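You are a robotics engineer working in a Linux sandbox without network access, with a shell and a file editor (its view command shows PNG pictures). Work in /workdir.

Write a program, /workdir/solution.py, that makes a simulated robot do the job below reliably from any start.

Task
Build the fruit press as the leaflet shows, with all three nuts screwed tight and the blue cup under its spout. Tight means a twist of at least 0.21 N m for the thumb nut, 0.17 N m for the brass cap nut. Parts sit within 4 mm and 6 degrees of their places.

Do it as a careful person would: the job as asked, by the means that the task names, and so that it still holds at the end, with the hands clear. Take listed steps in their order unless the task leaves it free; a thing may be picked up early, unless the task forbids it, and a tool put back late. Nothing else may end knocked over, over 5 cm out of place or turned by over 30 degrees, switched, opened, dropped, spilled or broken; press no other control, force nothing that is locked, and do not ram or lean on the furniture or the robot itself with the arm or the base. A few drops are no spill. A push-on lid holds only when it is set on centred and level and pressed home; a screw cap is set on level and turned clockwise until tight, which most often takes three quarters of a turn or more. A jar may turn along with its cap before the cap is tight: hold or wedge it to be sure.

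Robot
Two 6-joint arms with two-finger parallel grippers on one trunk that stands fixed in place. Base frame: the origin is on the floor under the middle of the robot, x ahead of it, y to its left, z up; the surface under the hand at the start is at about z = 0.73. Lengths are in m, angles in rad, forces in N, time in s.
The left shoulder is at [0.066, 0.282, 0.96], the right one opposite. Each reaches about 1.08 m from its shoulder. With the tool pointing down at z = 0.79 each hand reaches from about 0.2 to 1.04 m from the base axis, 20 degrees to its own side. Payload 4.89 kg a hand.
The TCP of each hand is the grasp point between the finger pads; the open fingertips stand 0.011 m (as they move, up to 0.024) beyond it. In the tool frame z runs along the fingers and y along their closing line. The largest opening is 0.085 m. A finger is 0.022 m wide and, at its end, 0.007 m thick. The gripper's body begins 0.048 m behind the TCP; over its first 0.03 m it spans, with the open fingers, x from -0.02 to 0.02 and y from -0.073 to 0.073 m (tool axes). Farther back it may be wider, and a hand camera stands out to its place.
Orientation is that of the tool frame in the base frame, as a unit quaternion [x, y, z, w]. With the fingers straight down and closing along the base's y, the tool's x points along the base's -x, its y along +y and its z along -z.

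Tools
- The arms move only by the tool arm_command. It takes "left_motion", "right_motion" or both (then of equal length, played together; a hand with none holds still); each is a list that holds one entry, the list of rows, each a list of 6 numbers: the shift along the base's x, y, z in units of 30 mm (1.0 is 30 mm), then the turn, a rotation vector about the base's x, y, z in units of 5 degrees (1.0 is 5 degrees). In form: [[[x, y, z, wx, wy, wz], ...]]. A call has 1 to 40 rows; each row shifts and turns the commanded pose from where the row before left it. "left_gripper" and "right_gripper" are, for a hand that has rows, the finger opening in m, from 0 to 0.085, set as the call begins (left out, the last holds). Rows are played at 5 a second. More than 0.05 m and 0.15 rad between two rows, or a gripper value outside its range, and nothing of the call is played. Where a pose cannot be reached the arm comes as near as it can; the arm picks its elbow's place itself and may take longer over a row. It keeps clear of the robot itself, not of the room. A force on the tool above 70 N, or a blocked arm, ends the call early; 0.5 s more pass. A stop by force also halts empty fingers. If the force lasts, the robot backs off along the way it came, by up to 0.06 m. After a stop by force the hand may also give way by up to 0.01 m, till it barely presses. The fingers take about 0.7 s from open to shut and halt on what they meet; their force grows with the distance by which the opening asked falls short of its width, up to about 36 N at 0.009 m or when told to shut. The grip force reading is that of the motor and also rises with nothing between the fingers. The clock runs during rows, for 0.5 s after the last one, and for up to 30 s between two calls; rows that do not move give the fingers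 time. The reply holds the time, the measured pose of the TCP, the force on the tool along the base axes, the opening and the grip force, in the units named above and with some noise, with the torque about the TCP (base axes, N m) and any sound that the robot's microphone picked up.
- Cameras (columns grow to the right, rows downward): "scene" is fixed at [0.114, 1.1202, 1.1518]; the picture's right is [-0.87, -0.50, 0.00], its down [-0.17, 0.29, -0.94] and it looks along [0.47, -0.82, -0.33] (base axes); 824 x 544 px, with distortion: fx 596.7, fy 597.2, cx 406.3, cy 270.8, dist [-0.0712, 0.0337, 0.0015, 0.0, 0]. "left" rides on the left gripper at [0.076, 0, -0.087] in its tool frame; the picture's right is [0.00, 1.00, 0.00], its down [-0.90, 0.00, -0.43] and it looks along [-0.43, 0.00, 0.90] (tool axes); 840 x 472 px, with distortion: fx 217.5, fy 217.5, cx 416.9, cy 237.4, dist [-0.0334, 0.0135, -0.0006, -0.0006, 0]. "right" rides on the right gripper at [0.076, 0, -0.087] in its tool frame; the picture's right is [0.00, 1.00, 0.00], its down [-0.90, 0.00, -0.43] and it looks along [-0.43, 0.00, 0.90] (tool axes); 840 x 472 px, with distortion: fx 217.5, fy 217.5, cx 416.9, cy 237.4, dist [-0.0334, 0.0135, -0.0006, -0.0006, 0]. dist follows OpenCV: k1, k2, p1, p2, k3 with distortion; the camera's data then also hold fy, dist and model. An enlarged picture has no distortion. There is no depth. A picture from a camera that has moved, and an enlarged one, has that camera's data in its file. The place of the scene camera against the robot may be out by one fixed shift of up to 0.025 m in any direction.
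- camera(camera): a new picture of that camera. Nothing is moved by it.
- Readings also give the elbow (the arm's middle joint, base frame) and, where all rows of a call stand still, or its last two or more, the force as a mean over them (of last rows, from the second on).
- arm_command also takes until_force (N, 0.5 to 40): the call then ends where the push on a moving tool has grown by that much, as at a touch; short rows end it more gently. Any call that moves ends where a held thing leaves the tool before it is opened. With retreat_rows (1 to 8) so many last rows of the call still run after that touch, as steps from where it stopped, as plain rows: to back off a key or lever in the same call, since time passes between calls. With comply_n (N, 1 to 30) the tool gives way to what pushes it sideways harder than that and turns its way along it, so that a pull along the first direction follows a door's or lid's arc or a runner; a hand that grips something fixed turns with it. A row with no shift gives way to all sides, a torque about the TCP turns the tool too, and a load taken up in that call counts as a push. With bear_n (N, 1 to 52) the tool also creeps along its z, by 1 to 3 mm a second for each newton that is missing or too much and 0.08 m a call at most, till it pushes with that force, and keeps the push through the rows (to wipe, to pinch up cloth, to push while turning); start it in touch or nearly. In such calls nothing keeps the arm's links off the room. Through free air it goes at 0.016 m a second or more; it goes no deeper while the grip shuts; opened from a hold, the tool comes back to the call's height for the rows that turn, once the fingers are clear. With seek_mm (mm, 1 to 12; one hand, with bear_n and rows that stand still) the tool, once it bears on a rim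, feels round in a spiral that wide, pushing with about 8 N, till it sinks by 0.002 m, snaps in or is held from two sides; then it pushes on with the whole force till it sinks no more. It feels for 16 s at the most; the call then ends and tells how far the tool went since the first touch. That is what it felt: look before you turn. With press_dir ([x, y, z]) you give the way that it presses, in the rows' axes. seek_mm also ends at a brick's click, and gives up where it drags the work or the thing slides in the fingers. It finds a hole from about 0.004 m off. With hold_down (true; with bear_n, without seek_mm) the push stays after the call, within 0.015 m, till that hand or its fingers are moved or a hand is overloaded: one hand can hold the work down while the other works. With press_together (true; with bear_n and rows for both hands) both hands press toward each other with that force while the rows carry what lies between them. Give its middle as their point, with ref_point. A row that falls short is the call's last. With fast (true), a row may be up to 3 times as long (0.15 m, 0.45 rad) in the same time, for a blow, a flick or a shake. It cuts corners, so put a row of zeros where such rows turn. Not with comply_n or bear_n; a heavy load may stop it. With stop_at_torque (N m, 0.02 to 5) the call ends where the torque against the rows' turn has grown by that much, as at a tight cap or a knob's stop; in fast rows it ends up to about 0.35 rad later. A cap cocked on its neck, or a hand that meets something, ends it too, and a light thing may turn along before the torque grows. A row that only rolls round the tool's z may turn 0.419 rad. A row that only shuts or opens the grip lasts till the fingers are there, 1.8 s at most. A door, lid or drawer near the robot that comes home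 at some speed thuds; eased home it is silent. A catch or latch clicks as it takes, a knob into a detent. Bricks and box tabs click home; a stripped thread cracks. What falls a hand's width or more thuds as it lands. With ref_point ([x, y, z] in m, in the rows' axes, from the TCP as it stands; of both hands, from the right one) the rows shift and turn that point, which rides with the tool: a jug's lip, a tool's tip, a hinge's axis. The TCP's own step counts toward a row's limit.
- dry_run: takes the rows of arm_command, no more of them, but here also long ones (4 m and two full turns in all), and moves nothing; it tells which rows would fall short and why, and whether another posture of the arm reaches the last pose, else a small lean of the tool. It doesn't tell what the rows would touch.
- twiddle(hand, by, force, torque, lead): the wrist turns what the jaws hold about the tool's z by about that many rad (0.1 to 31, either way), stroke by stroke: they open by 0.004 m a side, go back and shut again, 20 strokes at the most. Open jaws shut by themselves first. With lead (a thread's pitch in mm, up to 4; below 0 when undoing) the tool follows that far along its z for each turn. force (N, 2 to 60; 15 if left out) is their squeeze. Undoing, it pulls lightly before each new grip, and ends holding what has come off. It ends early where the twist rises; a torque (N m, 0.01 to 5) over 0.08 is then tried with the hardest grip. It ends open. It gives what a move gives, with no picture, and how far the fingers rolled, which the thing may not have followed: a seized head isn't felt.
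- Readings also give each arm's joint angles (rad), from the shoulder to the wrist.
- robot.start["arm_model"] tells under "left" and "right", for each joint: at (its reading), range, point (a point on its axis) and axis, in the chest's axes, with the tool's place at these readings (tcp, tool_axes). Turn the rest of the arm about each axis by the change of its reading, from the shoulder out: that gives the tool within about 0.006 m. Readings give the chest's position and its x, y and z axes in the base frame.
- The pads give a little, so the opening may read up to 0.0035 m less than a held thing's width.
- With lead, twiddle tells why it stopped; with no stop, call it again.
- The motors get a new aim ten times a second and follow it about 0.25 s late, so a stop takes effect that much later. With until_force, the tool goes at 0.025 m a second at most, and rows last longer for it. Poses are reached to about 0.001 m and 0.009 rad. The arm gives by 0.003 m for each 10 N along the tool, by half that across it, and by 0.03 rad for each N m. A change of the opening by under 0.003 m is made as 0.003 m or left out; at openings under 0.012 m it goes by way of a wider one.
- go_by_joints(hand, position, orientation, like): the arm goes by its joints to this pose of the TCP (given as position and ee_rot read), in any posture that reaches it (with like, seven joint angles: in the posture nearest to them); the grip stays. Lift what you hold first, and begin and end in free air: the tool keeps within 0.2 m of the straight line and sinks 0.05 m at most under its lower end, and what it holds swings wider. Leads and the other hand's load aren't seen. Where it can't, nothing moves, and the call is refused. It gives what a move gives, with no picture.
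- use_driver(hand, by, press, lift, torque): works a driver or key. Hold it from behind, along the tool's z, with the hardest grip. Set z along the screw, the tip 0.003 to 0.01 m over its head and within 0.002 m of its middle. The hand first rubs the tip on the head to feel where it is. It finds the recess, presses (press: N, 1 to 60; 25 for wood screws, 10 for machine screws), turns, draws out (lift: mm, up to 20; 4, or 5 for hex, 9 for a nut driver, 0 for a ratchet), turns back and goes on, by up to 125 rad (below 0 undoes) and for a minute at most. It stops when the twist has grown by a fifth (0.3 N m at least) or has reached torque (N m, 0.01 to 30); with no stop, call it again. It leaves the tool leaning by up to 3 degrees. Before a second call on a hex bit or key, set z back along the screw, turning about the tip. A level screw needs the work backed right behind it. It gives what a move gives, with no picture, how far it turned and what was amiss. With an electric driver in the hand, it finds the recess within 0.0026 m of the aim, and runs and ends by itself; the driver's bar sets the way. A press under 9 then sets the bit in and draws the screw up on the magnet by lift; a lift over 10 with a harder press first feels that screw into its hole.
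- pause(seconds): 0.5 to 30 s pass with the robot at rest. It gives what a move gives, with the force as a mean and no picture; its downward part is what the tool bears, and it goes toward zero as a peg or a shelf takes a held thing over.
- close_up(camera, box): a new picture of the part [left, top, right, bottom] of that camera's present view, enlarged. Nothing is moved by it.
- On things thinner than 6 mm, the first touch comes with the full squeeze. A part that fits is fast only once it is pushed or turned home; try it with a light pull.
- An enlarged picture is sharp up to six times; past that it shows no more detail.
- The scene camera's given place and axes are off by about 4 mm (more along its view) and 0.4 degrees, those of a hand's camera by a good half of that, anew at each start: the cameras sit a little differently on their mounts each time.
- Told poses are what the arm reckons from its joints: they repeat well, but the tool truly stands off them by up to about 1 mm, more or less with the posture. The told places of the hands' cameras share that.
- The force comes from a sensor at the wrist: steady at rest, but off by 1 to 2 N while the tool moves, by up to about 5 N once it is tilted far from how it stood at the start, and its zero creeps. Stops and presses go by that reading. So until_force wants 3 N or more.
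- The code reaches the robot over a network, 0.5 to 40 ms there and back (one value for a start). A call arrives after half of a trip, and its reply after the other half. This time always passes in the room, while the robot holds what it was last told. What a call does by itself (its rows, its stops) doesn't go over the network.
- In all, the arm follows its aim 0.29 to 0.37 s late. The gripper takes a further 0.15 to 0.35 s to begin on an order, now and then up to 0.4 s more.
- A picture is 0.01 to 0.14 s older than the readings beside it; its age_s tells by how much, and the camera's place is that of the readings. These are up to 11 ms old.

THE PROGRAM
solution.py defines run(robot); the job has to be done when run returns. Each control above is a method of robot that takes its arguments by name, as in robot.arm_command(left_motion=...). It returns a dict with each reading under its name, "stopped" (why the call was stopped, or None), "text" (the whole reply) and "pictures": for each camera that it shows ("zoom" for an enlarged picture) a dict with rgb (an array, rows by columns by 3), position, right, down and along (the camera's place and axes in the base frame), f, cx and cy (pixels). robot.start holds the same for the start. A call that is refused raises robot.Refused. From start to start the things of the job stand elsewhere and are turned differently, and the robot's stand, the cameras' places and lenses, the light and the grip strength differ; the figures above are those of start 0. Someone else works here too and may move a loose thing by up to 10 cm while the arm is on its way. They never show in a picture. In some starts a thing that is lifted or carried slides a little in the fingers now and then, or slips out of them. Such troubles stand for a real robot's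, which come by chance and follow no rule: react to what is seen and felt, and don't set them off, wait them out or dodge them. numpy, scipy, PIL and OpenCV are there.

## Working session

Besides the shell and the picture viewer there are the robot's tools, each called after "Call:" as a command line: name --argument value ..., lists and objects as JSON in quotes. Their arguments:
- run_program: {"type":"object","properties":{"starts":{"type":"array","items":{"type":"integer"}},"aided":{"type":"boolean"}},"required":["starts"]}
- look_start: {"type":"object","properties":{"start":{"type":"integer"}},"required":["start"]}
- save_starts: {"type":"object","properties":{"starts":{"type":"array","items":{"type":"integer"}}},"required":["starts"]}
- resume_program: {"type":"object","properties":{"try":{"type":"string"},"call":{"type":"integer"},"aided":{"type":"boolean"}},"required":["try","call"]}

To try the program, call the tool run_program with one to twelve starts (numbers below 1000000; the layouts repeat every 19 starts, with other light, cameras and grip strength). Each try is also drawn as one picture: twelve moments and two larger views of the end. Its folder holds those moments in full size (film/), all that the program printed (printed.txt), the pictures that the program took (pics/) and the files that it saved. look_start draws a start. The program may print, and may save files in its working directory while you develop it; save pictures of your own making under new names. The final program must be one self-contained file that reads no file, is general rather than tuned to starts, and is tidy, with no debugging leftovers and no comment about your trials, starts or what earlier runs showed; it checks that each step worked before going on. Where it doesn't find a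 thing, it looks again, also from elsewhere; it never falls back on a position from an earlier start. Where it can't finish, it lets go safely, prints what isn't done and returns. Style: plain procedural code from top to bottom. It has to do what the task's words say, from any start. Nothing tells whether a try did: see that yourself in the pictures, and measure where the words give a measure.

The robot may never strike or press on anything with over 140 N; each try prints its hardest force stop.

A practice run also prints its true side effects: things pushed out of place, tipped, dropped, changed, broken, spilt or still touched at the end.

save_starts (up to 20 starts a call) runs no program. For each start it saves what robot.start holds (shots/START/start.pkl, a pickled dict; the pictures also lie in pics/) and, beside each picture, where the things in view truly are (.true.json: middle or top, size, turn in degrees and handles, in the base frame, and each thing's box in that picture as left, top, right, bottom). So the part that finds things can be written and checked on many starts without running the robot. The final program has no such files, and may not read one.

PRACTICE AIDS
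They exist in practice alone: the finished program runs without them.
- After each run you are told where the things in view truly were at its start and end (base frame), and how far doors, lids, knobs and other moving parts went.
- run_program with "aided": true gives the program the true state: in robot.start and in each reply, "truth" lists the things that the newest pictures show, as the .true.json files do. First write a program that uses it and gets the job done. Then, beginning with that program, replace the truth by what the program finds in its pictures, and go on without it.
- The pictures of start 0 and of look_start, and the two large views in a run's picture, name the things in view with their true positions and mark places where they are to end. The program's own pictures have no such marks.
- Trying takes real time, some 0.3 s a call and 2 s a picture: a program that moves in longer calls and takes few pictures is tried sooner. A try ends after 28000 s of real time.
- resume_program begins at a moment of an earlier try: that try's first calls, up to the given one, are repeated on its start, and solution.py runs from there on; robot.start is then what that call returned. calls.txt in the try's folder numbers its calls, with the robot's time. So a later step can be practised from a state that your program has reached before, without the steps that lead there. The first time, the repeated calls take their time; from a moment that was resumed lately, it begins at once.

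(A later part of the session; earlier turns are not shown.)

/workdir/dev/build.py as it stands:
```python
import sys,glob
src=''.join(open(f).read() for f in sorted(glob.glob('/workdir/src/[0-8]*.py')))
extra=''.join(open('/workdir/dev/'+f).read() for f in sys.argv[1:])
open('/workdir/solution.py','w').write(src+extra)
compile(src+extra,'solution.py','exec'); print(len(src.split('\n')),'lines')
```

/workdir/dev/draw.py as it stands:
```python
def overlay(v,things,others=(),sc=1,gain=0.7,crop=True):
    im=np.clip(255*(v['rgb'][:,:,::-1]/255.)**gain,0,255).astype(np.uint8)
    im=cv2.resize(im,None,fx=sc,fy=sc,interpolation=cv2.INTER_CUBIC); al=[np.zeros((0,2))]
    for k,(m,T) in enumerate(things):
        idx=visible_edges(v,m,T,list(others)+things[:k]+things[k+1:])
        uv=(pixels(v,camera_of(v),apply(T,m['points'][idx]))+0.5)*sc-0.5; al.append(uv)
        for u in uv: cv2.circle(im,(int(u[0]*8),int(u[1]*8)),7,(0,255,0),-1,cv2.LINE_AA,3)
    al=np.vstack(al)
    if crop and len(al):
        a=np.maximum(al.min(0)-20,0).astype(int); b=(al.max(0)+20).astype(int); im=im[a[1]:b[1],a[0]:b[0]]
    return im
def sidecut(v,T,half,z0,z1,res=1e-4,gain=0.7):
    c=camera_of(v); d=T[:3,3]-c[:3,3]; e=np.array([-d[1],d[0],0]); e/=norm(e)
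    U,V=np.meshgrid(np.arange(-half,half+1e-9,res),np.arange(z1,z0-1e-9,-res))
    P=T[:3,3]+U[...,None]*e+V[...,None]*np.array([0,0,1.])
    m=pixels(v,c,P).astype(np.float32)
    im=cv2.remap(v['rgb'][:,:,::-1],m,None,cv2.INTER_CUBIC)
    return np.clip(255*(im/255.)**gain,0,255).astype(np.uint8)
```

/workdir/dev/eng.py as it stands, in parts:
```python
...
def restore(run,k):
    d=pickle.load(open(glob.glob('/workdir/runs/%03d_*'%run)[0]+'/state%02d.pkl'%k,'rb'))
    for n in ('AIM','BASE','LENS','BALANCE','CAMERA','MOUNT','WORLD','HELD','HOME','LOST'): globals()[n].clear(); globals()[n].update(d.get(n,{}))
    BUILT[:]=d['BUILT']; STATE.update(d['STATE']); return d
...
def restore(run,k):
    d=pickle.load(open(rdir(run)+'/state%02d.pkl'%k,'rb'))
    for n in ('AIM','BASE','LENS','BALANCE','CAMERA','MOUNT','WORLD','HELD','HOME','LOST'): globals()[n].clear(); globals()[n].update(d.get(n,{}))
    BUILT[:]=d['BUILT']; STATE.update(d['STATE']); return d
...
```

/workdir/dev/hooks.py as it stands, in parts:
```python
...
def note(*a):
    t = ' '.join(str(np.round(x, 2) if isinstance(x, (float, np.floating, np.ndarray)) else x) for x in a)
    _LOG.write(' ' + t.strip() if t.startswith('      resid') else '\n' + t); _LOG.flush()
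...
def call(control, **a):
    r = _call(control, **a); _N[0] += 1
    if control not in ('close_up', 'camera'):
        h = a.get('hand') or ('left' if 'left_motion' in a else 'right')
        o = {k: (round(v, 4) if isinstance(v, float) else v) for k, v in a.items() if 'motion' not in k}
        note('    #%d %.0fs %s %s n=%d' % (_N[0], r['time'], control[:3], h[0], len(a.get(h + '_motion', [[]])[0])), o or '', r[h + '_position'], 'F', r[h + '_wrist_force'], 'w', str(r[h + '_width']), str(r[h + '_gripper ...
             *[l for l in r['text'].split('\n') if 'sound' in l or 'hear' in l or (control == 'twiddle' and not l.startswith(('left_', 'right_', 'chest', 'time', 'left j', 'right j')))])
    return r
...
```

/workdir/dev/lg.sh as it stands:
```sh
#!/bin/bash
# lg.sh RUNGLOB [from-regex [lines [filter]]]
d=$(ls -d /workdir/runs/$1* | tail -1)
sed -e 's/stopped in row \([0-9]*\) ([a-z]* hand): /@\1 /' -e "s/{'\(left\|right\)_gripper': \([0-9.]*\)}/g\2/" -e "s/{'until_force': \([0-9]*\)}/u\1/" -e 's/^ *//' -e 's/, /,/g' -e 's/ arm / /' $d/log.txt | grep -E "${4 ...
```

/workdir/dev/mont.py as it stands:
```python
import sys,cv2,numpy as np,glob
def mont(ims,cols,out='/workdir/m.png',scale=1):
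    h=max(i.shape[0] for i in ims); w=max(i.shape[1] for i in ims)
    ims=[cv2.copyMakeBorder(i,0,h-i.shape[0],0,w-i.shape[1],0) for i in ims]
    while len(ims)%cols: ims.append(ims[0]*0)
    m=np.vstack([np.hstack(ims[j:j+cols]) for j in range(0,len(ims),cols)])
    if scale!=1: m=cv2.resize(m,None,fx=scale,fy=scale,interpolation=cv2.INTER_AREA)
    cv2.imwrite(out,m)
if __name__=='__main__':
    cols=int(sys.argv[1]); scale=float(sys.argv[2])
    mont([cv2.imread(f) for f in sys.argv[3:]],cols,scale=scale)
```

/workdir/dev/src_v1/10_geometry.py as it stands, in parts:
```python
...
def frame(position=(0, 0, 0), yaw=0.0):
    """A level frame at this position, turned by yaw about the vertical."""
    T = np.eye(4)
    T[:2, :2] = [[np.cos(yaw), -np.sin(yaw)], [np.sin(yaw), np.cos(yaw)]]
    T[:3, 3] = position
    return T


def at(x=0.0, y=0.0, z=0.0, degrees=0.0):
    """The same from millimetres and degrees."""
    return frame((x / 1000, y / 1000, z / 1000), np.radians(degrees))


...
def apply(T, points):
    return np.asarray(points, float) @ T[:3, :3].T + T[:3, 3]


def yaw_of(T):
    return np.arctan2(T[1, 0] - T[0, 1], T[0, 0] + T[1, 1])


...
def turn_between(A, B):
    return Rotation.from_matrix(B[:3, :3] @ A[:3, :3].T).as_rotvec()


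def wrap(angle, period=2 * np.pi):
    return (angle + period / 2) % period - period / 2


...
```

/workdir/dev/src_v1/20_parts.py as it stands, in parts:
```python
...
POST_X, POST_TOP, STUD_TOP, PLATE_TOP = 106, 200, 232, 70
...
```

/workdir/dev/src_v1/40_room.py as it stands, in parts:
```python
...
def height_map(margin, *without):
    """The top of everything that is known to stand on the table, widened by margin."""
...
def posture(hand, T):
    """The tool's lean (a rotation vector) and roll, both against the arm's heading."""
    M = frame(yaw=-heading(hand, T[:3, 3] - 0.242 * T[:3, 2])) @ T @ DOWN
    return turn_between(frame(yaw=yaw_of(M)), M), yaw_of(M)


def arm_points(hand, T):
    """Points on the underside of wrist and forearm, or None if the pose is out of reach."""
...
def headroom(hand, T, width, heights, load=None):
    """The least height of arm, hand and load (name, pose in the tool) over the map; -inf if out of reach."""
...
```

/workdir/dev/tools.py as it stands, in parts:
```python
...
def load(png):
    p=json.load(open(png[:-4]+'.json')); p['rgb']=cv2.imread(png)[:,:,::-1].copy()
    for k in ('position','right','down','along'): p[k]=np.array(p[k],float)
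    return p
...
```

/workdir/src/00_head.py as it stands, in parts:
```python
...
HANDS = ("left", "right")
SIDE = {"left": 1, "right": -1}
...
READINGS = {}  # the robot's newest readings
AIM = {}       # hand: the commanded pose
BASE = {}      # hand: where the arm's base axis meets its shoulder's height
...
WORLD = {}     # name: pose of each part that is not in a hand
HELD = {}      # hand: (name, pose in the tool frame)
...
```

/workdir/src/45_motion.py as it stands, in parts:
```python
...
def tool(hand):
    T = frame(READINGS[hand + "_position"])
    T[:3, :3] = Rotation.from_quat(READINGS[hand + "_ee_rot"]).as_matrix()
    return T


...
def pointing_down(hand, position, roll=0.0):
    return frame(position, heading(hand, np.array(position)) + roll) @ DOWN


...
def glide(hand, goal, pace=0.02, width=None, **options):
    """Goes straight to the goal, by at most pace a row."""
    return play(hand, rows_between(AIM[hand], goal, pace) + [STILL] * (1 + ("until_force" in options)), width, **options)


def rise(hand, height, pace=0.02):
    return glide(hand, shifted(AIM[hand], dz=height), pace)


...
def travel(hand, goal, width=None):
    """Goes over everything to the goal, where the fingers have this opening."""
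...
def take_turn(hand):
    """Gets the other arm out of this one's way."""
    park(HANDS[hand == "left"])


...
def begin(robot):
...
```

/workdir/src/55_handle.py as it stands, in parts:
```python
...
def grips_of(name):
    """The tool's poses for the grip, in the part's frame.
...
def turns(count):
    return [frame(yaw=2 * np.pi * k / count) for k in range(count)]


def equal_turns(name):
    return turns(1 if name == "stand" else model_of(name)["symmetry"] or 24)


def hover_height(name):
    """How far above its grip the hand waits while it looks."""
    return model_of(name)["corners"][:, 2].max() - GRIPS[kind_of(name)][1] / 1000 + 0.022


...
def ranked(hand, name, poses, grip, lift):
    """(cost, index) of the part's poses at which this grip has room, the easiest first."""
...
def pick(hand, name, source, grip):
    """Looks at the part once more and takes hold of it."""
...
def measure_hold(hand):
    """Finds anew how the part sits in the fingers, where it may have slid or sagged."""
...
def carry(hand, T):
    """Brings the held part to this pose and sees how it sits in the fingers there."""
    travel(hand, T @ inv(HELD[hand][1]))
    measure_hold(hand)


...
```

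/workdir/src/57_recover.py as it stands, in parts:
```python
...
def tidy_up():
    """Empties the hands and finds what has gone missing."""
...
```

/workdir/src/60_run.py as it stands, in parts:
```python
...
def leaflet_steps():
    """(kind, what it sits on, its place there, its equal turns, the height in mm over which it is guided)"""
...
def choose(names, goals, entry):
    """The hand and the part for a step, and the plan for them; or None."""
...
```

```bash
cd /workdir; cat > /tmp/u.py <<'EOF'
import sys; sys.path.insert(0,'/workdir/dev')
from eng import *
for run in ('020_start17','022_start17','027_start20','027_start24'):
    try: restore(run,13)
    except Exception as e: print(run,e); continue
    F=WORLD['floor']; P=np.array([apply(inv(F),WORLD['stave %d'%k][:3,3])[:2]*1000 for k in range(10)])
    a=np.degrees(np.arctan2(P[:,1],P[:,0]))%360; o=np.argsort(a)
    print(run,'centroid',P.mean(0).round(2)); print(' a',a[o].round(1)); print(' r',norm(P-P.mean(0),axis=1)[o].round(1), norm(P-P.mean(0),axis=1).mean().round(2))
    print(' yaw',np.round([np.degrees(wrap(yaw_of(inv(F)@WORLD['stave %d'%k])-np.radians(a[k]-90),np.pi)) for k in o],1))
EOF
python /tmp/u.py; ls runs/020_start17 runs/027_start20; grep -A12 "== stave" runs/027_start20/log.txt | grep -E "down|measured" | head -30
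```

```text
020_start17 centroid [0.47 0.45]
 a [ 19.7  50.3  90.5 126.7 160.4 196.6 232.3 272.7 308.3 343.5]
 r [49.2 49.  48.9 49.1 49.8 50.4 50.5 49.8 49.3 49.7] 49.56
 yaw [-2.1  5.3 -0.1 -2.8  1.4  1.3  1.5 -2.9 -2.4 -1.7]
022_start17 centroid [0.47 0.45]
 a [ 19.7  50.3  90.5 126.7 160.4 196.6 232.3 272.7 308.3 343.5]
 r [49.2 49.  48.9 49.1 49.8 50.4 50.5 49.8 49.3 49.7] 49.56
 yaw [-2.1  5.3 -0.1 -2.8  1.4  1.3  1.5 -2.9 -2.4 -1.7]
027_start20 centroid [-0.06  0.06]
 a [ 17.5  53.8  90.1 126.5 161.5 197.9 233.8 269.7 306.7 341.5]
 r [49.5 49.  50.4 49.8 49.7 49.5 49.4 49.5 49.9 49.7] 49.65
 yaw [ 0.5  0.2  0.2 -0.4  0.4  0.1  0.1  0.3 -0.8  0.8]
027_start24 centroid [ 0.19 -0.18]
 a [ 17.5  53.4  88.8 125.4 162.6 197.6 234.2 269.7 305.8 341.3]
 r [49.8 49.9 49.5 49.3 49.7 49.6 49.7 49.3 49.5 48.9] 49.53
 yaw [ 1.7  1.2  1.4  1.5  0.6  0.3 -0.   0.  -0.1  0.9]
runs/020_start17:
calls.txt
film
film.png
log.txt
ov
pics
printed.txt
solution.py
state06.pkl
state07.pkl
state08.pkl
state09.pkl
state10.pkl
state11.pkl
state12.pkl
state13.pkl
state14.pkl
state15.pkl
state16.pkl

runs/027_start20:
calls.txt
film
film.png
log.txt
ov
pics
printed.txt
solution.py
state00.pkl
state01.pkl
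state02.pkl
state03.pkl
state04.pkl
state05.pkl
state06.pkl
state07.pkl
state08.pkl
state09.pkl
state10.pkl
state11.pkl
state12.pkl
state13.pkl
state14.pkl
state15.pkl
  measured stave 9 [-0.6 -1.3 0.2 | -0.2 0.0 -0.2] 0.85 z 5.22
  measured stave 8 [-0.5 -0.9 0.5 | -0.1 -0.0 -0.3] 0.87 z 5.52
  measured stave 4 [-0.4 -1.0 0.4 | -0.0 -0.0 -0.2] 0.81 z 5.42
  measured stave 7 [-0.6 -0.8 0.8 | -0.1 0.0 -0.3] 0.88 z 5.77
  measured stave 3 [-0.6 -1.2 0.4 | -0.1 -0.0 -0.2] 0.78 z 5.38
  measured stave 6 [-1.0 -1.2 -0.3 | -0.1 -0.0 -0.2] 0.89 z 4.74
  measured stave 2 [-0.9 -1.2 -0.0 | -0.1 -0.0 -0.2] 0.82 z 4.95
  measured stave 5 [-1.0 -0.5 0.3 | 0.0 -0.0 -0.3] 0.86 z 5.26
  measured stave 1 [-0.9 -1.3 -0.1 | -0.1 -0.1 -0.2] 0.82 z 4.92
  measured stave 0 [-1.1 -1.0 0.2 | -0.0 0.0 -0.2] 0.73 z 5.25
```

```bash
cd /workdir; ls runs/022_start17/ov | head -40; ls runs/027_start24/ov | grep -i hoop; ls runs/022_start17/film runs/026*/film;  awk '/== hoop/{p=1} /== plunger/{p=0} p' runs/027_start24/log.txt | grep -A60 "#370" | grep -vE "^ +#.*n=(3|2) " | cut -c1-150 | head -60
```

```text
0286_pickhoop_0.jpg
0286_pickhoop_1.jpg
0292_holdhoop_0.jpg
0294_sethoop_0.jpg
0294_sethoop_1.jpg
0306_checkhoop_0.jpg
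0310_pickplunger_0.jpg
0310_pickplunger_1.jpg
0326_mhoop_0.jpg
0326_mhoop_1.jpg
0338_mhoop_0.jpg
0338_mhoop_1.jpg
0344_holdhoop_0.jpg
0346_sethoop_0.jpg
0346_sethoop_1.jpg
0351_holdhoop_0.jpg
0353_sethoop_0.jpg
0353_sethoop_1.jpg
0358_holdhoop_0.jpg
0360_sethoop_0.jpg
0360_sethoop_1.jpg
0365_holdhoop_0.jpg
0367_sethoop_0.jpg
0367_sethoop_1.jpg
0375_mhoop_0.jpg
0375_mhoop_1.jpg
0387_mhoop_0.jpg
0387_mhoop_1.jpg
0399_mhoop_0.jpg
0399_mhoop_1.jpg
0411_mhoop_0.jpg
0411_mhoop_1.jpg
runs/022_start17/film:
00_277s.png
01_292s.png
02_312s.png
03_347s.png
04_369s.png
05_389s.png
06_413s.png
07_435s.png
08_459s.png
09_509s.png
10_536s.png
11_536s.png

runs/026_start17/film:
00_757s.png
01_757s.png
02_798s.png
03_798s.png
04_841s.png
05_841s.png
06_914s.png
07_914s.png
08_980s.png
09_980s.png
10_1024s.png
11_1024s.png
    #370 594s arm l n=12 {'until_force': 10} [0.6583, 0.2802, 0.9177] F [-0.4, -1.3, 1.7] w 0.0168 30.1 stopped in row 11 (left hand): TOUCH
  down [0.5 -0.5 1.1 | -0.1 -0.0 0.1]
    #372 598s arm l n=5  [0.6577, 0.2802, 0.9496] F [0.5, -0.9, 0.1] w 0.026 0.0 
    #374 600s arm l n=7 {'left_gripper': 0.026} [0.714, 0.321, 1.0064] F [-0.1, -0.8, 0.2] w 0.026 0.0 
  measured hoop [-1.1 -0.9 4.2 | -4.1 1.4 0.0] 0.78 z 155.23
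  misfit hoop 1.78
    #376 603s arm l n=10 {'left_gripper': 0.026} [0.5951, 0.2038, 0.9551] F [-0.2, -0.3, -0.4] w 0.026 0.2 
    #378 606s arm l n=6 {'until_force': 4} [0.5951, 0.2049, 0.923] F [0.8, -0.4, 0.0] w 0.026 0.0 
  at grip [0.1 0.6 -0.3 | -0.4 -0.1 0.1]
    #381 610s arm l n=4  [0.5946, 0.2011, 0.9203] F [-3.1, -3.8, 3.6] w 0.0172 29.6 
    #382 612s arm l n=5 {'until_force': 10} [0.5954, 0.2011, 0.9156] F [0.3, -0.7, 1.3] w 0.0168 29.8 stopped in row 5 (left hand): TOUCH
  down [0.0 -1.4 0.8 | -0.7 -0.1 -0.1]
    #384 615s arm l n=5  [0.5953, 0.2013, 0.9475] F [-0.6, -0.3, -0.7] w 0.0264 0.0 
    #386 617s arm l n=8 {'left_gripper': 0.026} [0.6234, 0.2653, 0.9982] F [0.4, -0.4, -0.1] w 0.0264 0.0 
  measured hoop [1.4 -0.6 2.5 | -2.3 -0.2 0.0] 0.75 z 153.48
  misfit hoop 1.0
    #388 620s arm l n=7 {'left_gripper': 0.026} [0.5967, 0.2033, 0.9509] F [0.1, -1.1, 0.3] w 0.0264 0.0 
    #390 623s arm l n=6 {'until_force': 4} [0.5968, 0.2032, 0.9196] F [-0.5, -0.1, 0.9] w 0.0264 0.1 
  at grip [0.3 -0.3 0.1 | -0.6 -0.2 -0.0]
    #394 628s arm l n=6 {'until_force': 10} [0.5951, 0.2018, 0.9166] F [1.3, -0.9, 0.3] w 0.0172 29.8 stopped in row 5 (left hand): TOUCH
  down [-0.5 -0.6 1.4 | -0.4 0.1 -0.1]
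    #396 631s arm l n=5  [0.5951, 0.2019, 0.9484] F [0.0, -0.6, -0.5] w 0.0264 0.1 
    #398 633s arm l n=7 {'left_gripper': 0.026} [0.6238, 0.266, 0.9974] F [-0.1, -1.3, -0.1] w 0.0264 0.1 
  measured hoop [1.0 0.0 2.2 | -2.1 -0.6 0.0] 0.73 z 153.18
  misfit hoop 0.9
    #400 636s arm l n=11 {'left_gripper': 0.026} [0.6362, 0.2025, 0.9516] F [-0.5, 0.0, 0.5] w 0.0264 0.1 
    #402 640s arm l n=6 {'until_force': 4} [0.6365, 0.2035, 0.9195] F [-0.3, -0.8, 0.6] w 0.0264 0.1 
  at grip [0.3 0.5 0.2 | 0.1 0.3 0.1]
    #406 645s arm l n=6 {'until_force': 10} [0.6371, 0.2017, 0.9181] F [0.5, -0.3, 1.6] w 0.0168 29.7 stopped in row 5 (left hand): TOUCH
  down [1.0 -0.2 2.5 | -0.0 0.1 0.1]
    #408 648s arm l n=5  [0.6371, 0.2014, 0.95] F [0.5, -0.6, -0.3] w 0.026 0.0 
    #410 650s arm l n=7 {'left_gripper': 0.026} [0.6116, 0.2668, 0.9997] F [-0.2, -0.8, 0.4] w 0.026 0.0 
  measured hoop [1.0 0.8 1.6 | -1.7 0.2 -0.0] 0.77 z 152.58
  misfit hoop 0.67
STEP 14 after call 411 real 898
```

```bash
cd /workdir; python dev/mont.py 2 0.75 runs/022_start17/ov/0306_checkhoop_0.jpg runs/027_start24/ov/0375_mhoop_0.jpg runs/027_start24/ov/0411_mhoop_0.jpg runs/027_start24/ov/0411_mhoop_1.jpg; grep -A14 "#297" runs/022_start17/log.txt | cut -c1-160
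```

```text
    #297 504s arm l n=12 {'until_force': 10} [0.5749, 0.281, 0.9159] F [0.6, -0.5, 1.8] w 0.0168 28.7 stopped in row 11 (left hand): the force on the tool chang
  down [0.2 0.2 1.0 | 0.0 0.2 -0.3]
    #298 505s arm l n=2 {'left_gripper': 0.026} [0.5748, 0.281, 0.9158] F [-0.1, -0.6, 0.4] w 0.0261 0.1  resid [0.1 0.2 -0.1 | 0.0 0.2 -0.3]
    #299 507s arm l n=5  [0.5744, 0.2811, 0.9478] F [0.2, -0.9, 0.3] w 0.0261 0.0  resid [-0.3 0.3 -0.1 | 0.0 0.2 -0.3]
    #300 509s arm l n=7  [0.5313, 0.2505, 0.9229] F [0.0, -0.5, 0.6] w 0.0261 0.1  resid [0.3 -0.3 -0.4 | -0.0 0.3 -0.5]
    #301 511s arm l n=2 {'left_gripper': 0.085} [0.5313, 0.2505, 0.9229] F [-0.2, -0.4, 0.6] w 0.0852 0.1  resid [0.1 -0.2 -0.2 | -0.0 0.3 -0.5]
    #302 514s arm l n=15 {'until_force': 12} [0.5323, 0.2516, 0.9111] F [-0.3, -1.2, 2.2] w 0.0852 0.2 stopped in row 12 (left hand): the force on the tool chan
    #303 518s arm l n=18 {'left_gripper': 0.085} [0.531, 0.2504, 0.9222] F [-0.2, -1.1, 0.8] w 0.0852 0.0  resid [-0.0 -0.4 -1.1 | -0.2 0.3 -0.2]
    #304 521s arm l n=15 {'until_force': 12} [0.532, 0.2508, 0.9122] F [-0.3, -0.9, 1.6] w 0.0852 0.2 stopped in row 11 (left hand): the force on the tool chang
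  pressed [-0.22  0.88]
    #305 522s arm l n=3  [0.531, 0.2503, 0.9415] F [0.4, -1.3, -0.6] w 0.0852 0.0  resid [-0.0 -0.3 -0.7 | -0.0 0.1 -0.2]
  check [-3.5 -3.7 0.6 | 0.2 -0.1 0.0] 0.76
STEP 14 after call 306 real 335
== plunger left call 306 rolls -0.09 0.07
    #307 526s arm l n=16 {'left_gripper': 0.048} [0.6455, 0.5657, 0.9209] F [0.2, -1.2, 0.1] w 0.0483 0.0  resid [0.7 0.3 -0.4 | -0.0 0.2 -0.2]
```

View /workdir/m.png

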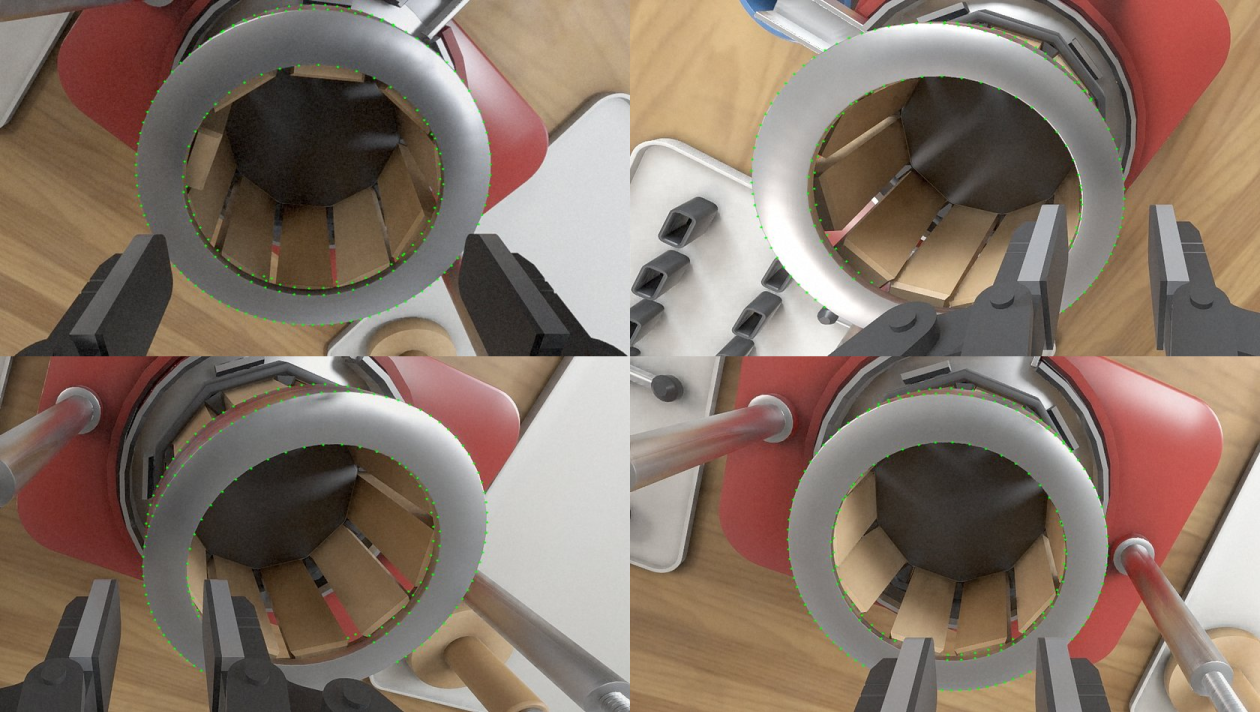

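```bash
cd /workdir; ls start0/pics pics shots | head -60; ls shots/0/pics; python - <<'EOF'
import json
d=json.load(open('/workdir/shots/0/pics/000_scene.true.json'))
for t in (d if isinstance(d,list) else d.get('things',d)): print(t)
EOF
```

```text
pics:

shots:
0
1
10
11
12
13
14
15
16
17
18
2
3
4
5
6
7
8
9

start0/pics:
000_left.json
000_left.png
000_right.json
000_right.png
000_scene.json
000_scene.png
000_left.json
000_left.png
000_left.true.json
000_right.json
000_right.png
000_right.true.json
000_scene.json
000_scene.png
000_scene.true.json
{'name': 'fruit press stand', 'centre': [0.53, 0.254, 0.846], 'size': [0.256, 0.18, 0.232], 'yaw': -170.0, 'tilt': 0, 'foot_top_z': [0.73, 0.962], 'box': [348, 179, 512, 341]}
{'name': 'tasting cup', 'centre': [0.414, 0.433, 0.762], 'size': [0.058, 0.058, 0.054], 'yaw': -89.0, 'tilt': 0, 'foot_top_z': [0.735, 0.789], 'box': [426, 328, 467, 379]}
{'name': 'juice pan', 'centre': [0.608, 0.619, 0.746], 'size': [0.156, 0.198, 0.022], 'yaw': -89.0, 'tilt': 0, 'foot_top_z': [0.735, 0.757], 'box': [178, 348, 318, 422]}
{'name': 'basket floor', 'centre': [0.438, 0.636, 0.745], 'size': [0.126, 0.12, 0.021], 'yaw': -89.0, 'tilt': 0, 'foot_top_z': [0.735, 0.756], 'box': [296, 395, 403, 473]}
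{'name': 'wooden stave', 'centre': [0.444, 0.071, 0.779], 'size': [0.024, 0.009, 0.088], 'yaw': -99.0, 'tilt': 0, 'foot_top_z': [0.735, 0.823], 'box': [510, 244, 521, 281]}
{'name': 'wooden stave', 'centre': [0.435, 0.015, 0.779], 'size': [0.024, 0.009, 0.088], 'yaw': -99.0, 'tilt': 0, 'foot_top_z': [0.735, 0.823], 'box': [523, 238, 536, 274]}
{'name': 'wooden stave', 'centre': [0.425, -0.04, 0.779], 'size': [0.024, 0.009, 0.088], 'yaw': -99.0, 'tilt': 0, 'foot_top_z': [0.735, 0.823], 'box': [537, 232, 548, 267]}
{'name': 'wooden stave', 'centre': [0.416, -0.095, 0.779], 'size': [0.024, 0.009, 0.088], 'yaw': -99.0, 'tilt': 0, 'foot_top_z': [0.735, 0.823], 'box': [548, 227, 560, 261]}
{'name': 'wooden stave', 'centre': [0.407, -0.15, 0.779], 'size': [0.024, 0.009, 0.088], 'yaw': -99.0, 'tilt': 0, 'foot_top_z': [0.735, 0.823], 'box': [560, 222, 571, 254]}
{'name': 'wooden stave', 'centre': [0.513, 0.059, 0.779], 'size': [0.024, 0.009, 0.088], 'yaw': -99.0, 'tilt': 0, 'foot_top_z': [0.735, 0.823], 'box': [478, 237, 490, 267]}
{'name': 'wooden stave', 'centre': [0.504, 0.004, 0.779], 'size': [0.024, 0.009, 0.088], 'yaw': -99.0, 'tilt': 0, 'foot_top_z': [0.735, 0.823], 'box': [499, 232, 505, 266]}
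{'name': 'wooden stave', 'centre': [0.494, -0.051, 0.779], 'size': [0.024, 0.009, 0.088], 'yaw': -99.0, 'tilt': 0, 'foot_top_z': [0.735, 0.823], 'box': [507, 226, 518, 260]}
{'name': 'wooden stave', 'centre': [0.485, -0.106, 0.779], 'size': [0.024, 0.009, 0.088], 'yaw': -99.0, 'tilt': 0, 'foot_top_z': [0.735, 0.823], 'box': [520, 221, 531, 254]}
{'name': 'wooden stave', 'centre': [0.476, -0.162, 0.779], 'size': [0.024, 0.009, 0.088], 'yaw': -99.0, 'tilt': 0, 'foot_top_z': [0.735, 0.823], 'box': [532, 217, 542, 248]}
{'name': 'basket hoop', 'centre': [0.513, 0.461, 0.745], 'size': [0.123, 0.123, 0.02], 'yaw': -89.0, 'tilt': 0, 'foot_top_z': [0.735, 0.755], 'box': [333, 332, 418, 384]}
{'name': 'press plunger', 'centre': [0.655, 0.457, 0.78], 'size': [0.085, 0.085, 0.091], 'yaw': -89.0, 'tilt': 0, 'foot_top_z': [0.735, 0.826], 'box': [273, 284, 328, 351]}
```

View /workdir/start0/pics/000_scene.png

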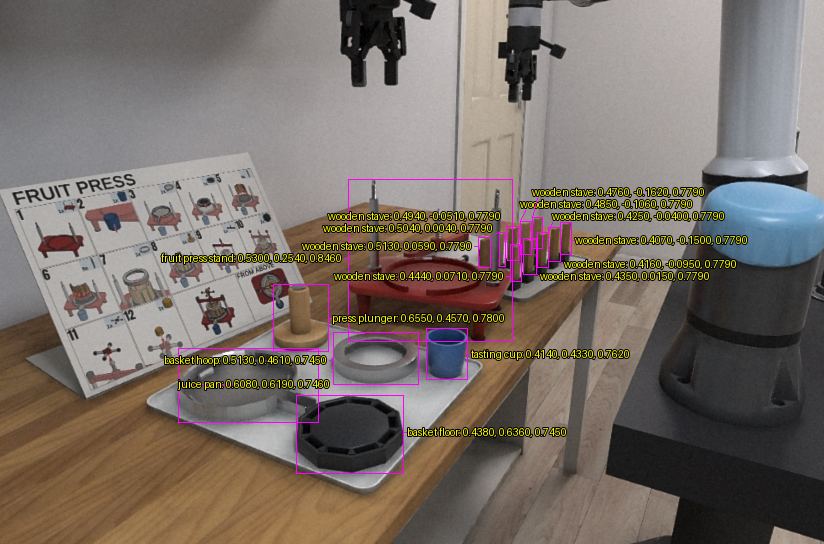

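```bash
cd /workdir; cat > dev/p_hoop4.py <<'EOF'
st = leaflet_steps()[13]
places = [st[2] @ t for t in turns(10)]; goals = [WORLD['floor'] @ p for p in places]
todo = [48.5, 50, 51, 52, 53, 54, 55, 56, 57, 58, 59, 60, 62]
for _try in range(5):
  try:
    tidy_up()
    hand, name, source, grip, k = choose(['hoop'], goals, 0.017)
    pick(hand, name, source, grip); rise(hand, 0.03, 0.008)
    stud = apply(WORLD['stand'], np.array([POST_X, 0, STUD_TOP]) / 1000)
    yaw = yaw_of(goals[k])
    def pose(r, h): return frame(stud, yaw) @ at(0, -r, h)
    carry(hand, pose(50, 12))
    while todo:
        r = todo[0]; hold = HELD[hand][1]
        glide(hand, pose(r, 4) @ inv(hold), 0.006)
        s = glide(hand, pose(r, -19) @ inv(hold), 0.001, until_force=3)
        rr = call('pause', seconds=0.5)
        P = apply(inv(tool(hand) @ hold), stud) * 1000
        note('probe', r, 'stud in hoop', P, bool(s), rr['left_wrist_force'])
        glide(hand, pose(r, 4) @ inv(hold), 0.006)
        todo.pop(0)
    measure_hold(hand)
    break
  except Setback as e:
    note('SETBACK', e)
EOF
echo '{"first":13,"last":12,"from":"027_start20","post":"p_hoop4.py"}' > dev/cfg.json; python dev/build.py hooks.py x_steps.py; python -c "import mujoco" 2>&1
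```

```text
1376 lines
```

Call:
resume_program --try "027_start20" --call 302

```text
start 20: the program ran to its end; ended at 613 s after 64 calls; force stops 0; side effects: press hoop is still touched; picture: runs/031_start20/film.png
truly, at the start (base frame, m): fruit press stand middle [0.671, 0.154, 0.846], turned -92.0 degrees; tasting cup middle [0.515, 0.35, 0.762], turned -90.0 degrees; juice pan middle [0.712, 0.533, 0.746], turned -90.0 degrees; basket floor middle [0.542, 0.553, 0.745], turned -90.0 degrees; wooden stave middle [0.521, -0.053, 0.779], turned -94.0 degrees; wooden stave middle [0.518, -0.109, 0.779], turned -94.0 degrees; wooden stave middle [0.514, -0.165, 0.779], turned -94.0 degrees; wooden stave middle [0.51, -0.22, 0.779], turned -94.0 degrees; wooden stave middle [0.507, -0.276, 0.779], turned -94.0 degrees; wooden stave middle [0.591, -0.057, 0.779], turned -94.0 degrees; wooden stave middle [0.588, -0.113, 0.779], turned -94.0 degrees; wooden stave middle [0.584, -0.169, 0.779], turned -94.0 degrees; wooden stave middle [0.58, -0.225, 0.779], turned -94.0 degrees; wooden stave middle [0.577, -0.281, 0.779], turned -94.0 degrees; basket hoop middle [0.615, 0.377, 0.745], turned -90.0 degrees; press plunger middle [0.757, 0.37, 0.78], turned -90.0 degrees
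truly, at the end (base frame, m): fruit press stand middle [0.671, 0.154, 0.846], turned -92.0 degrees; tasting cup middle [0.547, 0.159, 0.757], turned -107.0 degrees; juice pan middle [0.651, 0.155, 0.811], turned -92.0 degrees; basket floor middle [0.673, 0.154, 0.814], turned 160.0 degrees; wooden stave middle [0.722, 0.152, 0.853], turned -92.0 degrees; wooden stave middle [0.712, 0.123, 0.853], turned 52.0 degrees; wooden stave middle [0.686, 0.106, 0.853], turned 16.0 degrees; wooden stave middle [0.659, 0.202, 0.853], turned 16.0 degrees; wooden stave middle [0.634, 0.185, 0.853], turned 52.0 degrees; wooden stave middle [0.714, 0.182, 0.853], turned -56.0 degrees; wooden stave middle [0.69, 0.201, 0.853], turned -20.0 degrees; wooden stave middle [0.655, 0.108, 0.853], turned -20.0 degrees; wooden stave middle [0.632, 0.126, 0.853], turned -56.0 degrees; wooden stave middle [0.623, 0.156, 0.853], turned -92.0 degrees; basket hoop middle [0.616, 0.013, 0.976], turned -161.0 degrees; press plunger middle [0.757, 0.37, 0.78], turned -90.0 degrees
```

```bash
cd /workdir; W=190 dev/lg.sh 031 . 140 'probe|SETB|hold|FAIL|Error'
```

```text
hold [-0.9 0.9 -2.1 | 0.1 -0.1 -0.0] 0.7 [-0.9 0.8 -2.1 | 0.1 -0.1 -0.0] 0.7
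probe 48.5 stud in hoop [ 0.37 48.72 16.22] True [0.5,0.6,-0.1]
probe 50 stud in hoop [ 0.69 50.08 16.02] True [0.2,0.8,-0.1]
probe 51 stud in hoop [-0.17 51.14 16.21] True [0.7,1.0,-0.2]
probe 52 stud in hoop [-0.16 51.86 16.01] True [0.3,0.6,-0.4]
probe 53 stud in hoop [ 0.09 53.14 16.01] True [0.9,1.0,-0.4]
probe 54 stud in hoop [-0.26 53.5  15.91] True [0.2,0.3,0.1]
probe 55 stud in hoop [-2.00e-02  5.46e+01  3.80e+00] True [2.6,1.1,-0.3]
probe 56 stud in hoop [-0.09 56.09  2.39] True [1.8,2.1,-0.2]
probe 57 stud in hoop [ 0.1  56.84  1.5 ] True [0.6,0.6,-1.1]
probe 58 stud in hoop [ 0.14 57.78  0.6 ] True [1.0,1.5,0.0]
probe 59 stud in hoop [ 4.000e-02  5.906e+01 -1.000e-02] True [0.4,0.8,-0.5]
probe 60 stud in hoop [-0.12 59.89 -0.11] True [0.2,1.2,-0.3]
probe 62 stud in hoop [ 0.14 62.61  0.19] True [0.9,1.3,-0.3]
hold [0.0 -0.2 0.3 | 0.0 -0.2 -0.0] 0.7 [0.0 -0.2 0.3 | 0.0 -0.2 -0.0] 0.7
```

```bash
cd /workdir; cat > dev/p_hoop4.py <<'EOF'
st = leaflet_steps()[13]
places = [st[2] @ t for t in turns(10)]; goals = [WORLD['floor'] @ p for p in places]
todo = list(range(-48, 49, 4)) + [180, 90, -90]
for _try in range(5):
  try:
    tidy_up()
    hand, name, source, grip, k = choose(['hoop'], goals, 0.017)
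    pick(hand, name, source, grip); rise(hand, 0.03, 0.008)
    note('source yaw', np.degrees(yaw_of(source)))
    stud = apply(WORLD['stand'], np.array([POST_X, 0, STUD_TOP]) / 1000)
    yaw = yaw_of(goals[k])
    def pose(r, h, b=0): return frame(stud, yaw) @ at(r * np.sin(np.radians(b)), -r * np.cos(np.radians(b)), h)
    carry(hand, pose(50, 12))
    glide(hand, pose(50, -8) @ inv(HELD[hand][1]), 0.004)
    while todo:
        b = todo[0]; hold = HELD[hand][1]
        glide(hand, pose(50, -8, b) @ inv(hold), 0.006)
        s = glide(hand, pose(59, -8, b) @ inv(hold), 0.0005, until_force=3)
        P = apply(inv(tool(hand) @ hold), stud) * 1000
        note('probe', b, 'r', norm(P[:2]), 'bearing', np.degrees(np.arctan2(-P[0], P[1])), bool(s), READINGS['left_wrist_force'])
        todo.pop(0)
    glide(hand, pose(45, -8, -90) @ inv(hold), 0.004); rise(hand, 0.02)
    measure_hold(hand)
    break
  except Setback as e:
    note('SETBACK', e)
EOF
python dev/build.py hooks.py x_steps.py
```

```text
1376 lines
```

Call:
resume_program --try "027_start20" --call 302

```text
start 20: the program ran to its end; ended at 646 s after 71 calls; force stops 0; side effects: press hoop is still touched; picture: runs/032_start20/film.png
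truly, at the start (base frame, m): fruit press stand middle [0.671, 0.154, 0.846], turned -92.0 degrees; tasting cup middle [0.515, 0.35, 0.762], turned -90.0 degrees; juice pan middle [0.712, 0.533, 0.746], turned -90.0 degrees; basket floor middle [0.542, 0.553, 0.745], turned -90.0 degrees; wooden stave middle [0.521, -0.053, 0.779], turned -94.0 degrees; wooden stave middle [0.518, -0.109, 0.779], turned -94.0 degrees; wooden stave middle [0.514, -0.165, 0.779], turned -94.0 degrees; wooden stave middle [0.51, -0.22, 0.779], turned -94.0 degrees; wooden stave middle [0.507, -0.276, 0.779], turned -94.0 degrees; wooden stave middle [0.591, -0.057, 0.779], turned -94.0 degrees; wooden stave middle [0.588, -0.113, 0.779], turned -94.0 degrees; wooden stave middle [0.584, -0.169, 0.779], turned -94.0 degrees; wooden stave middle [0.58, -0.225, 0.779], turned -94.0 degrees; wooden stave middle [0.577, -0.281, 0.779], turned -94.0 degrees; basket hoop middle [0.615, 0.377, 0.745], turned -90.0 degrees; press plunger middle [0.757, 0.37, 0.78], turned -90.0 degrees
truly, at the end (base frame, m): fruit press stand middle [0.671, 0.154, 0.846], turned -92.0 degrees; tasting cup middle [0.547, 0.159, 0.757], turned -107.0 degrees; juice pan middle [0.651, 0.155, 0.811], turned -92.0 degrees; basket floor middle [0.673, 0.154, 0.814], turned 160.0 degrees; wooden stave middle [0.722, 0.152, 0.853], turned -92.0 degrees; wooden stave middle [0.712, 0.123, 0.853], turned 52.0 degrees; wooden stave middle [0.686, 0.106, 0.853], turned 16.0 degrees; wooden stave middle [0.659, 0.202, 0.853], turned 16.0 degrees; wooden stave middle [0.634, 0.185, 0.853], turned 52.0 degrees; wooden stave middle [0.714, 0.182, 0.853], turned -56.0 degrees; wooden stave middle [0.69, 0.201, 0.853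], turned -20.0 degrees; wooden stave middle [0.655, 0.108, 0.853], turned -20.0 degrees; wooden stave middle [0.632, 0.126, 0.853], turned -56.0 degrees; wooden stave middle [0.623, 0.156, 0.853], turned -92.0 degrees; basket hoop middle [0.642, 0.085, 0.985], turned -162.0 degrees; press plunger middle [0.757, 0.37, 0.78], turned -90.0 degrees
```

```bash
cd /workdir; W=190 dev/lg.sh 032 . 140 'probe|SETB|hold|FAIL|Error|source'
```

```text
source yaw 15.0
hold [-0.5 0.5 -0.3 | -0.4 -0.4 0.0] 0.71 [-0.5 0.5 -0.3 | -0.4 -0.4 0.0] 0.71
probe -48 r 54.45 bearing -48.19 True [0.1,0.9,-1.9]
probe -44 r 54.26 bearing -44.35 True [1.3,0.8,-1.8]
probe -40 r 54.24 bearing -40.72 True [0.7,0.5,-1.8]
probe -36 r 54.52 bearing -36.31 True [1.5,1.0,-2.0]
probe -32 r 54.46 bearing -32.26 True [1.4,0.9,-1.8]
probe -28 r 54.02 bearing -27.99 True [1.1,0.9,-2.3]
probe -24 r 53.94 bearing -23.91 True [1.1,1.1,-1.9]
probe -20 r 54.1 bearing -20.48 True [1.7,0.9,-1.9]
probe -16 r 54.54 bearing -15.68 True [0.8,1.2,-1.4]
probe -12 r 54.02 bearing -11.66 True [1.6,0.9,-1.7]
probe -8 r 53.64 bearing -7.62 True [1.3,0.9,-1.6]
probe -4 r 53.7 bearing -3.66 True [0.6,1.4,-1.9]
probe 0 r 54.32 bearing 0.19 True [1.2,1.2,-1.8]
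probe 4 r 54.02 bearing 4.07 True [1.1,0.9,-1.7]
probe 8 r 53.54 bearing 7.96 True [0.6,1.2,-1.5]
probe 12 r 53.46 bearing 11.9 True [0.6,1.0,-1.5]
probe 16 r 53.61 bearing 17.2 True [0.9,1.4,-1.1]
probe 20 r 54.28 bearing 20.29 True [0.8,2.1,-1.6]
probe 24 r 53.76 bearing 24.68 True [0.6,1.8,-1.2]
probe 28 r 53.25 bearing 28.92 True [0.6,1.4,-1.6]
probe 32 r 53.63 bearing 32.8 True [1.0,1.8,-2.1]
probe 36 r 53.61 bearing 36.01 True [0.9,2.0,-1.5]
probe 40 r 53.95 bearing 40.39 True [0.3,1.5,-1.2]
probe 44 r 53.48 bearing 44.12 True [0.5,2.1,-1.5]
probe 48 r 53.2 bearing 47.56 True [0.5,2.3,-1.7]
probe 180 r 53.97 bearing 179.22 True [-0.6,0.7,-2.1]
probe 90 r 53.88 bearing 90.67 True [0.0,1.6,-1.8]
probe -90 r 54.15 bearing -90.35 True [0.7,0.8,-1.8]
hold [-0.1 0.1 0.5 | -0.3 0.3 0.0] 0.67 [-0.1 0.1 0.5 | -0.3 0.3 0.0] 0.67
```

```bash
cd /workdir; cat > /tmp/u.py <<'EOF'
import sys; sys.path.insert(0,'/workdir/dev')
from eng import *
restore('027_start22',0)
for n,T in WORLD.items():
    if 'holder' not in n and 'stave' not in n: print(n,T[:3,3].round(3),np.degrees(yaw_of(T)).round(1))
print(BASE)
st=leaflet_steps()[0]; goals=[WORLD['stand']@st[2]@t for t in turns(2)]
print(goals[0][:3,3])
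for hand in HANDS:
  for grip in grips_of('cup'):
    src=[WORLD['cup']@t for t in equal_turns('cup')]
    print(hand,'picks',len(ranked(hand,'cup',src,grip,hover_height('cup'))),'places',ranked(hand,'cup',goals,grip,0.025))
    for g in goals:
        T=g@grip; print('   ',arm_points(hand,T) is not None,posture(hand,T)[1].round(2),[round(headroom(hand,T,0.076,height_map(m,'cup')),4) for m in (0.002,0.005)])
EOF
python /tmp/u.py; W=200 dev/lg.sh 027_start22 'STEP 0' 30
```

```text
stand [0.455 0.154 0.73 ] 164.9
cup [0.347 0.357 0.735] 0.0
floor [0.386 0.557 0.735] 14.8
hoop [0.449 0.378 0.735] 0.0
pan [0.576 0.527 0.735] -92.8
plunger [0.589 0.362 0.735] 0.0
leaflet [0.694 0.454 0.73 ] 0.0
crossbar [ 0.637 -0.167  0.735] 94.3
handwheel [ 0.531 -0.089  0.735] 4.4
cap nut [ 0.511 -0.277  0.735] 0.0
thumb nut 0 [ 0.581 -0.209  0.735] 0.0
thumb nut 1 [ 0.587 -0.274  0.735] 0.0
{'left': array([0.06  , 0.42  , 0.9599]), 'right': array([ 0.06  , -0.42  ,  0.9599])}
[0.487455   0.27447274 0.72998706]
left picks 0 places [(np.float64(1.3338444204541509), 1), (np.float64(1.8077482331356425), 0)]
    True -1.81 [np.float64(0.0414), np.float64(0.0414)]
    True 1.33 [np.float64(0.0414), np.float64(0.0414)]
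left picks 0 places [(np.float64(1.3338444204541509), 0), (np.float64(1.8077482331356425), 1)]
    True 1.33 [np.float64(0.0414), np.float64(0.0414)]
    True -1.81 [np.float64(0.0414), np.float64(0.0414)]
right picks 23 places [(np.float64(0.45301506076104137), 1), (np.float64(2.688577592828752), 0)]
    True -2.69 [np.float64(0.0355), np.float64(0.0355)]
    True 0.45 [np.float64(0.0355), np.float64(0.0355)]
right picks 23 places [(np.float64(0.45301506076104137), 0), (np.float64(2.688577592828752), 1)]
    True 0.45 [np.float64(0.0355), np.float64(0.0355)]
    True -2.69 [np.float64(0.0355), np.float64(0.0355)]
STEP 0 after call 63 real 194
#64 164s r n=22  [0.4,-0.6597,1.1395] F [0.3,0.8,1.0] w 0.0851 0.0 
#65 168s l n=16 g0.085 [0.5316,0.2737,1.0001] F [0.0,0.1,0.0] w 0.0847 0.1 
== cup right call 66 rolls -0.01 0.45
#67 172s l n=16  [0.3996,0.66,1.1402] F [-0.4,-0.2,0.2] w 0.0847 0.1 
#68 178s r n=37 g0.076 [0.3008,0.249,0.9962] F [-0.1,0.1,0.1] w 0.0763 0.1 
#69 179s r n=11  [0.3007,0.2535,0.9932] F [0.3,0.4,-0.1] w 0.0763 0.0 
SETBACK the right was held up on its way call 69
#70 186s r n=31  [0.4008,-0.6595,1.1388] F [0.2,0.2,0.1] w 0.0759 0.1 
#71 190s l n=16 g0.085 [0.5326,0.275,1.0003] F [-0.2,-0.5,0.4] w 0.0847 0.1 
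== cup right call 72 rolls -0.01 0.45
#73 194s l n=16  [0.4013,0.6606,1.1391] F [0.5,-0.2,-0.2] w 0.0847 0.2 
#74 201s r n=37 g0.076 [0.3004,0.2577,0.9977] F [0.5,0.7,0.9] w 0.0759 0.0 
#75 202s r n=10  [0.3006,0.2575,0.9979] F [0.2,0.9,0.7] w 0.0759 0.0 
SETBACK the right was held up on its way call 75
#76 208s r n=31  [0.4002,-0.6606,1.1412] F [0.2,0.6,0.4] w 0.0759 0.0 
#77 212s l n=16 g0.085 [0.5329,0.2739,0.9995] F [0.1,-0.6,0.0] w 0.0847 0.1 
== cup right call 78 rolls -0.01 0.45
#79 217s l n=16  [0.3996,0.6606,1.1408] F [-0.2,-0.4,0.0] w 0.0847 0.1 
#80 223s r n=37 g0.076 [0.2997,0.2568,0.9983] F [0.0,0.0,0.0] w 0.0759 0.0 
#81 224s r n=10  [0.2999,0.2565,0.9985] F [-0.1,-0.1,0.1] w 0.0759 0.1 
SETBACK the right was held up on its way call 81
#82 231s r n=31  [0.3998,-0.6589,1.1395] F [-0.1,0.3,-0.1] w 0.0759 0.0 
#83 235s l n=16 g0.085 [0.5328,0.274,0.9999] F [0.2,-0.2,0.1] w 0.0847 0.0 
== cup right call 84 rolls -0.01 0.45
#85 239s l n=16  [0.4,0.6591,1.1404] F [0.0,-0.8,-0.3] w 0.0847 0.1 
#86 245s r n=37 g0.076 [0.3002,0.2564,0.9997] F [-0.3,0.7,0.2] w 0.0759 0.0 
#87 246s r n=11  [0.3002,0.2564,0.9997] F [-0.5,0.4,0.2] w 0.0763 0.1 
SETBACK the right was held up on its way call 87
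#88 253s r n=31  [0.3997,-0.6591,1.1399] F [-0.3,1.0,-0.1] w 0.0759 0.1 
#89 257s l n=16 g0.085 [0.532,0.2739,0.9997] F [-0.2,-0.3,0.3] w 0.0847 0.1 
```

```bash
cd /workdir; cat > dev/x_reach.py <<'EOF'

def run(robot):
    begin(robot)
    note(robot.start['arm_model']['left']['range'])
    out = []
    for hand in HANDS:
        take_turn(hand); s = SIDE[hand]
        travel(hand, pointing_down(hand, (0.55, 0.2 * s, 1.1)))
        for z in (0.77, 0.9, 1.05):
            for y in np.arange(-0.45, 0.71, 0.1):
                for roll in (0, 2.0, -2.0) if z == 0.77 and hand == 'left' else (0,):
                    xs = np.arange(0.56, 0.17, -0.02)
                    P = [AIM[hand], pointing_down(hand, (0.56, y * s, 1.1))] + [pointing_down(hand, (x, y * s, z), roll) for x in xs]
                    rows = [[float(v) for v in np.r_[(b - a)[:3, 3] / 0.03, turn_between(a, b) / np.radians(5)]] for a, b in zip(P, P[1:])]
                    r = robot.dry_run(**{hand + '_motion': [rows]})
                    mine = ''.join('.' if arm_points(hand, T) is not None else 'x' for T in P[1:])
                    note(hand, z, y * s, roll, mine, r['text'][:420].replace('\n', ' | '))
    note(list(r))
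EOF
python dev/build.py hooks.py x_reach.py
```

```text
1376 lines
```

Call:
run_program --starts '[22]'

```text
start 22: the program ran to its end; ended at 17 s after 100 calls; force stops 0; side effects: none; picture: runs/033_start22/film.png
truly, at the start (base frame, m): fruit press stand middle [0.455, 0.154, 0.846], turned 165.0 degrees; tasting cup middle [0.347, 0.357, 0.762], turned -93.0 degrees; juice pan middle [0.554, 0.528, 0.746], turned -93.0 degrees; basket floor middle [0.386, 0.558, 0.745], turned -93.0 degrees; wooden stave middle [0.364, -0.073, 0.779], turned -86.0 degrees; wooden stave middle [0.368, -0.129, 0.779], turned -86.0 degrees; wooden stave middle [0.372, -0.185, 0.779], turned -86.0 degrees; wooden stave middle [0.376, -0.241, 0.779], turned -86.0 degrees; wooden stave middle [0.38, -0.297, 0.779], turned -86.0 degrees; wooden stave middle [0.433, -0.068, 0.779], turned -86.0 degrees; wooden stave middle [0.437, -0.124, 0.779], turned -86.0 degrees; wooden stave middle [0.442, -0.18, 0.779], turned -86.0 degrees; wooden stave middle [0.446, -0.236, 0.779], turned -86.0 degrees; wooden stave middle [0.45, -0.292, 0.779], turned -86.0 degrees; basket hoop middle [0.448, 0.378, 0.745], turned -93.0 degrees; press plunger middle [0.59, 0.362, 0.78], turned -93.0 degrees
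truly, at the end (base frame, m): fruit press stand middle [0.455, 0.154, 0.846], turned 165.0 degrees; tasting cup middle [0.347, 0.357, 0.762], turned -93.0 degrees; juice pan middle [0.554, 0.528, 0.746], turned -93.0 degrees; basket floor middle [0.386, 0.558, 0.745], turned -93.0 degrees; wooden stave middle [0.364, -0.073, 0.779], turned -86.0 degrees; wooden stave middle [0.368, -0.129, 0.779], turned -86.0 degrees; wooden stave middle [0.372, -0.185, 0.779], turned -86.0 degrees; wooden stave middle [0.376, -0.241, 0.779], turned -86.0 degrees; wooden stave middle [0.38, -0.297, 0.779], turned -86.0 degrees; wooden stave middle [0.433, -0.068, 0.779], turned -86.0 degrees; wooden stave middle [0.437, -0.124, 0.779], turned -86.0 degrees; wooden stave middle [0.442, -0.18, 0.779], turned -86.0 degrees; wooden stave middle [0.446, -0.236, 0.779], turned -86.0 degrees; wooden stave middle [0.45, -0.292, 0.779], turned -86.0 degrees; basket hoop middle [0.448, 0.378, 0.745], turned -93.0 degrees; press plunger middle [0.59, 0.362, 0.78], turned -93.0 degrees
```

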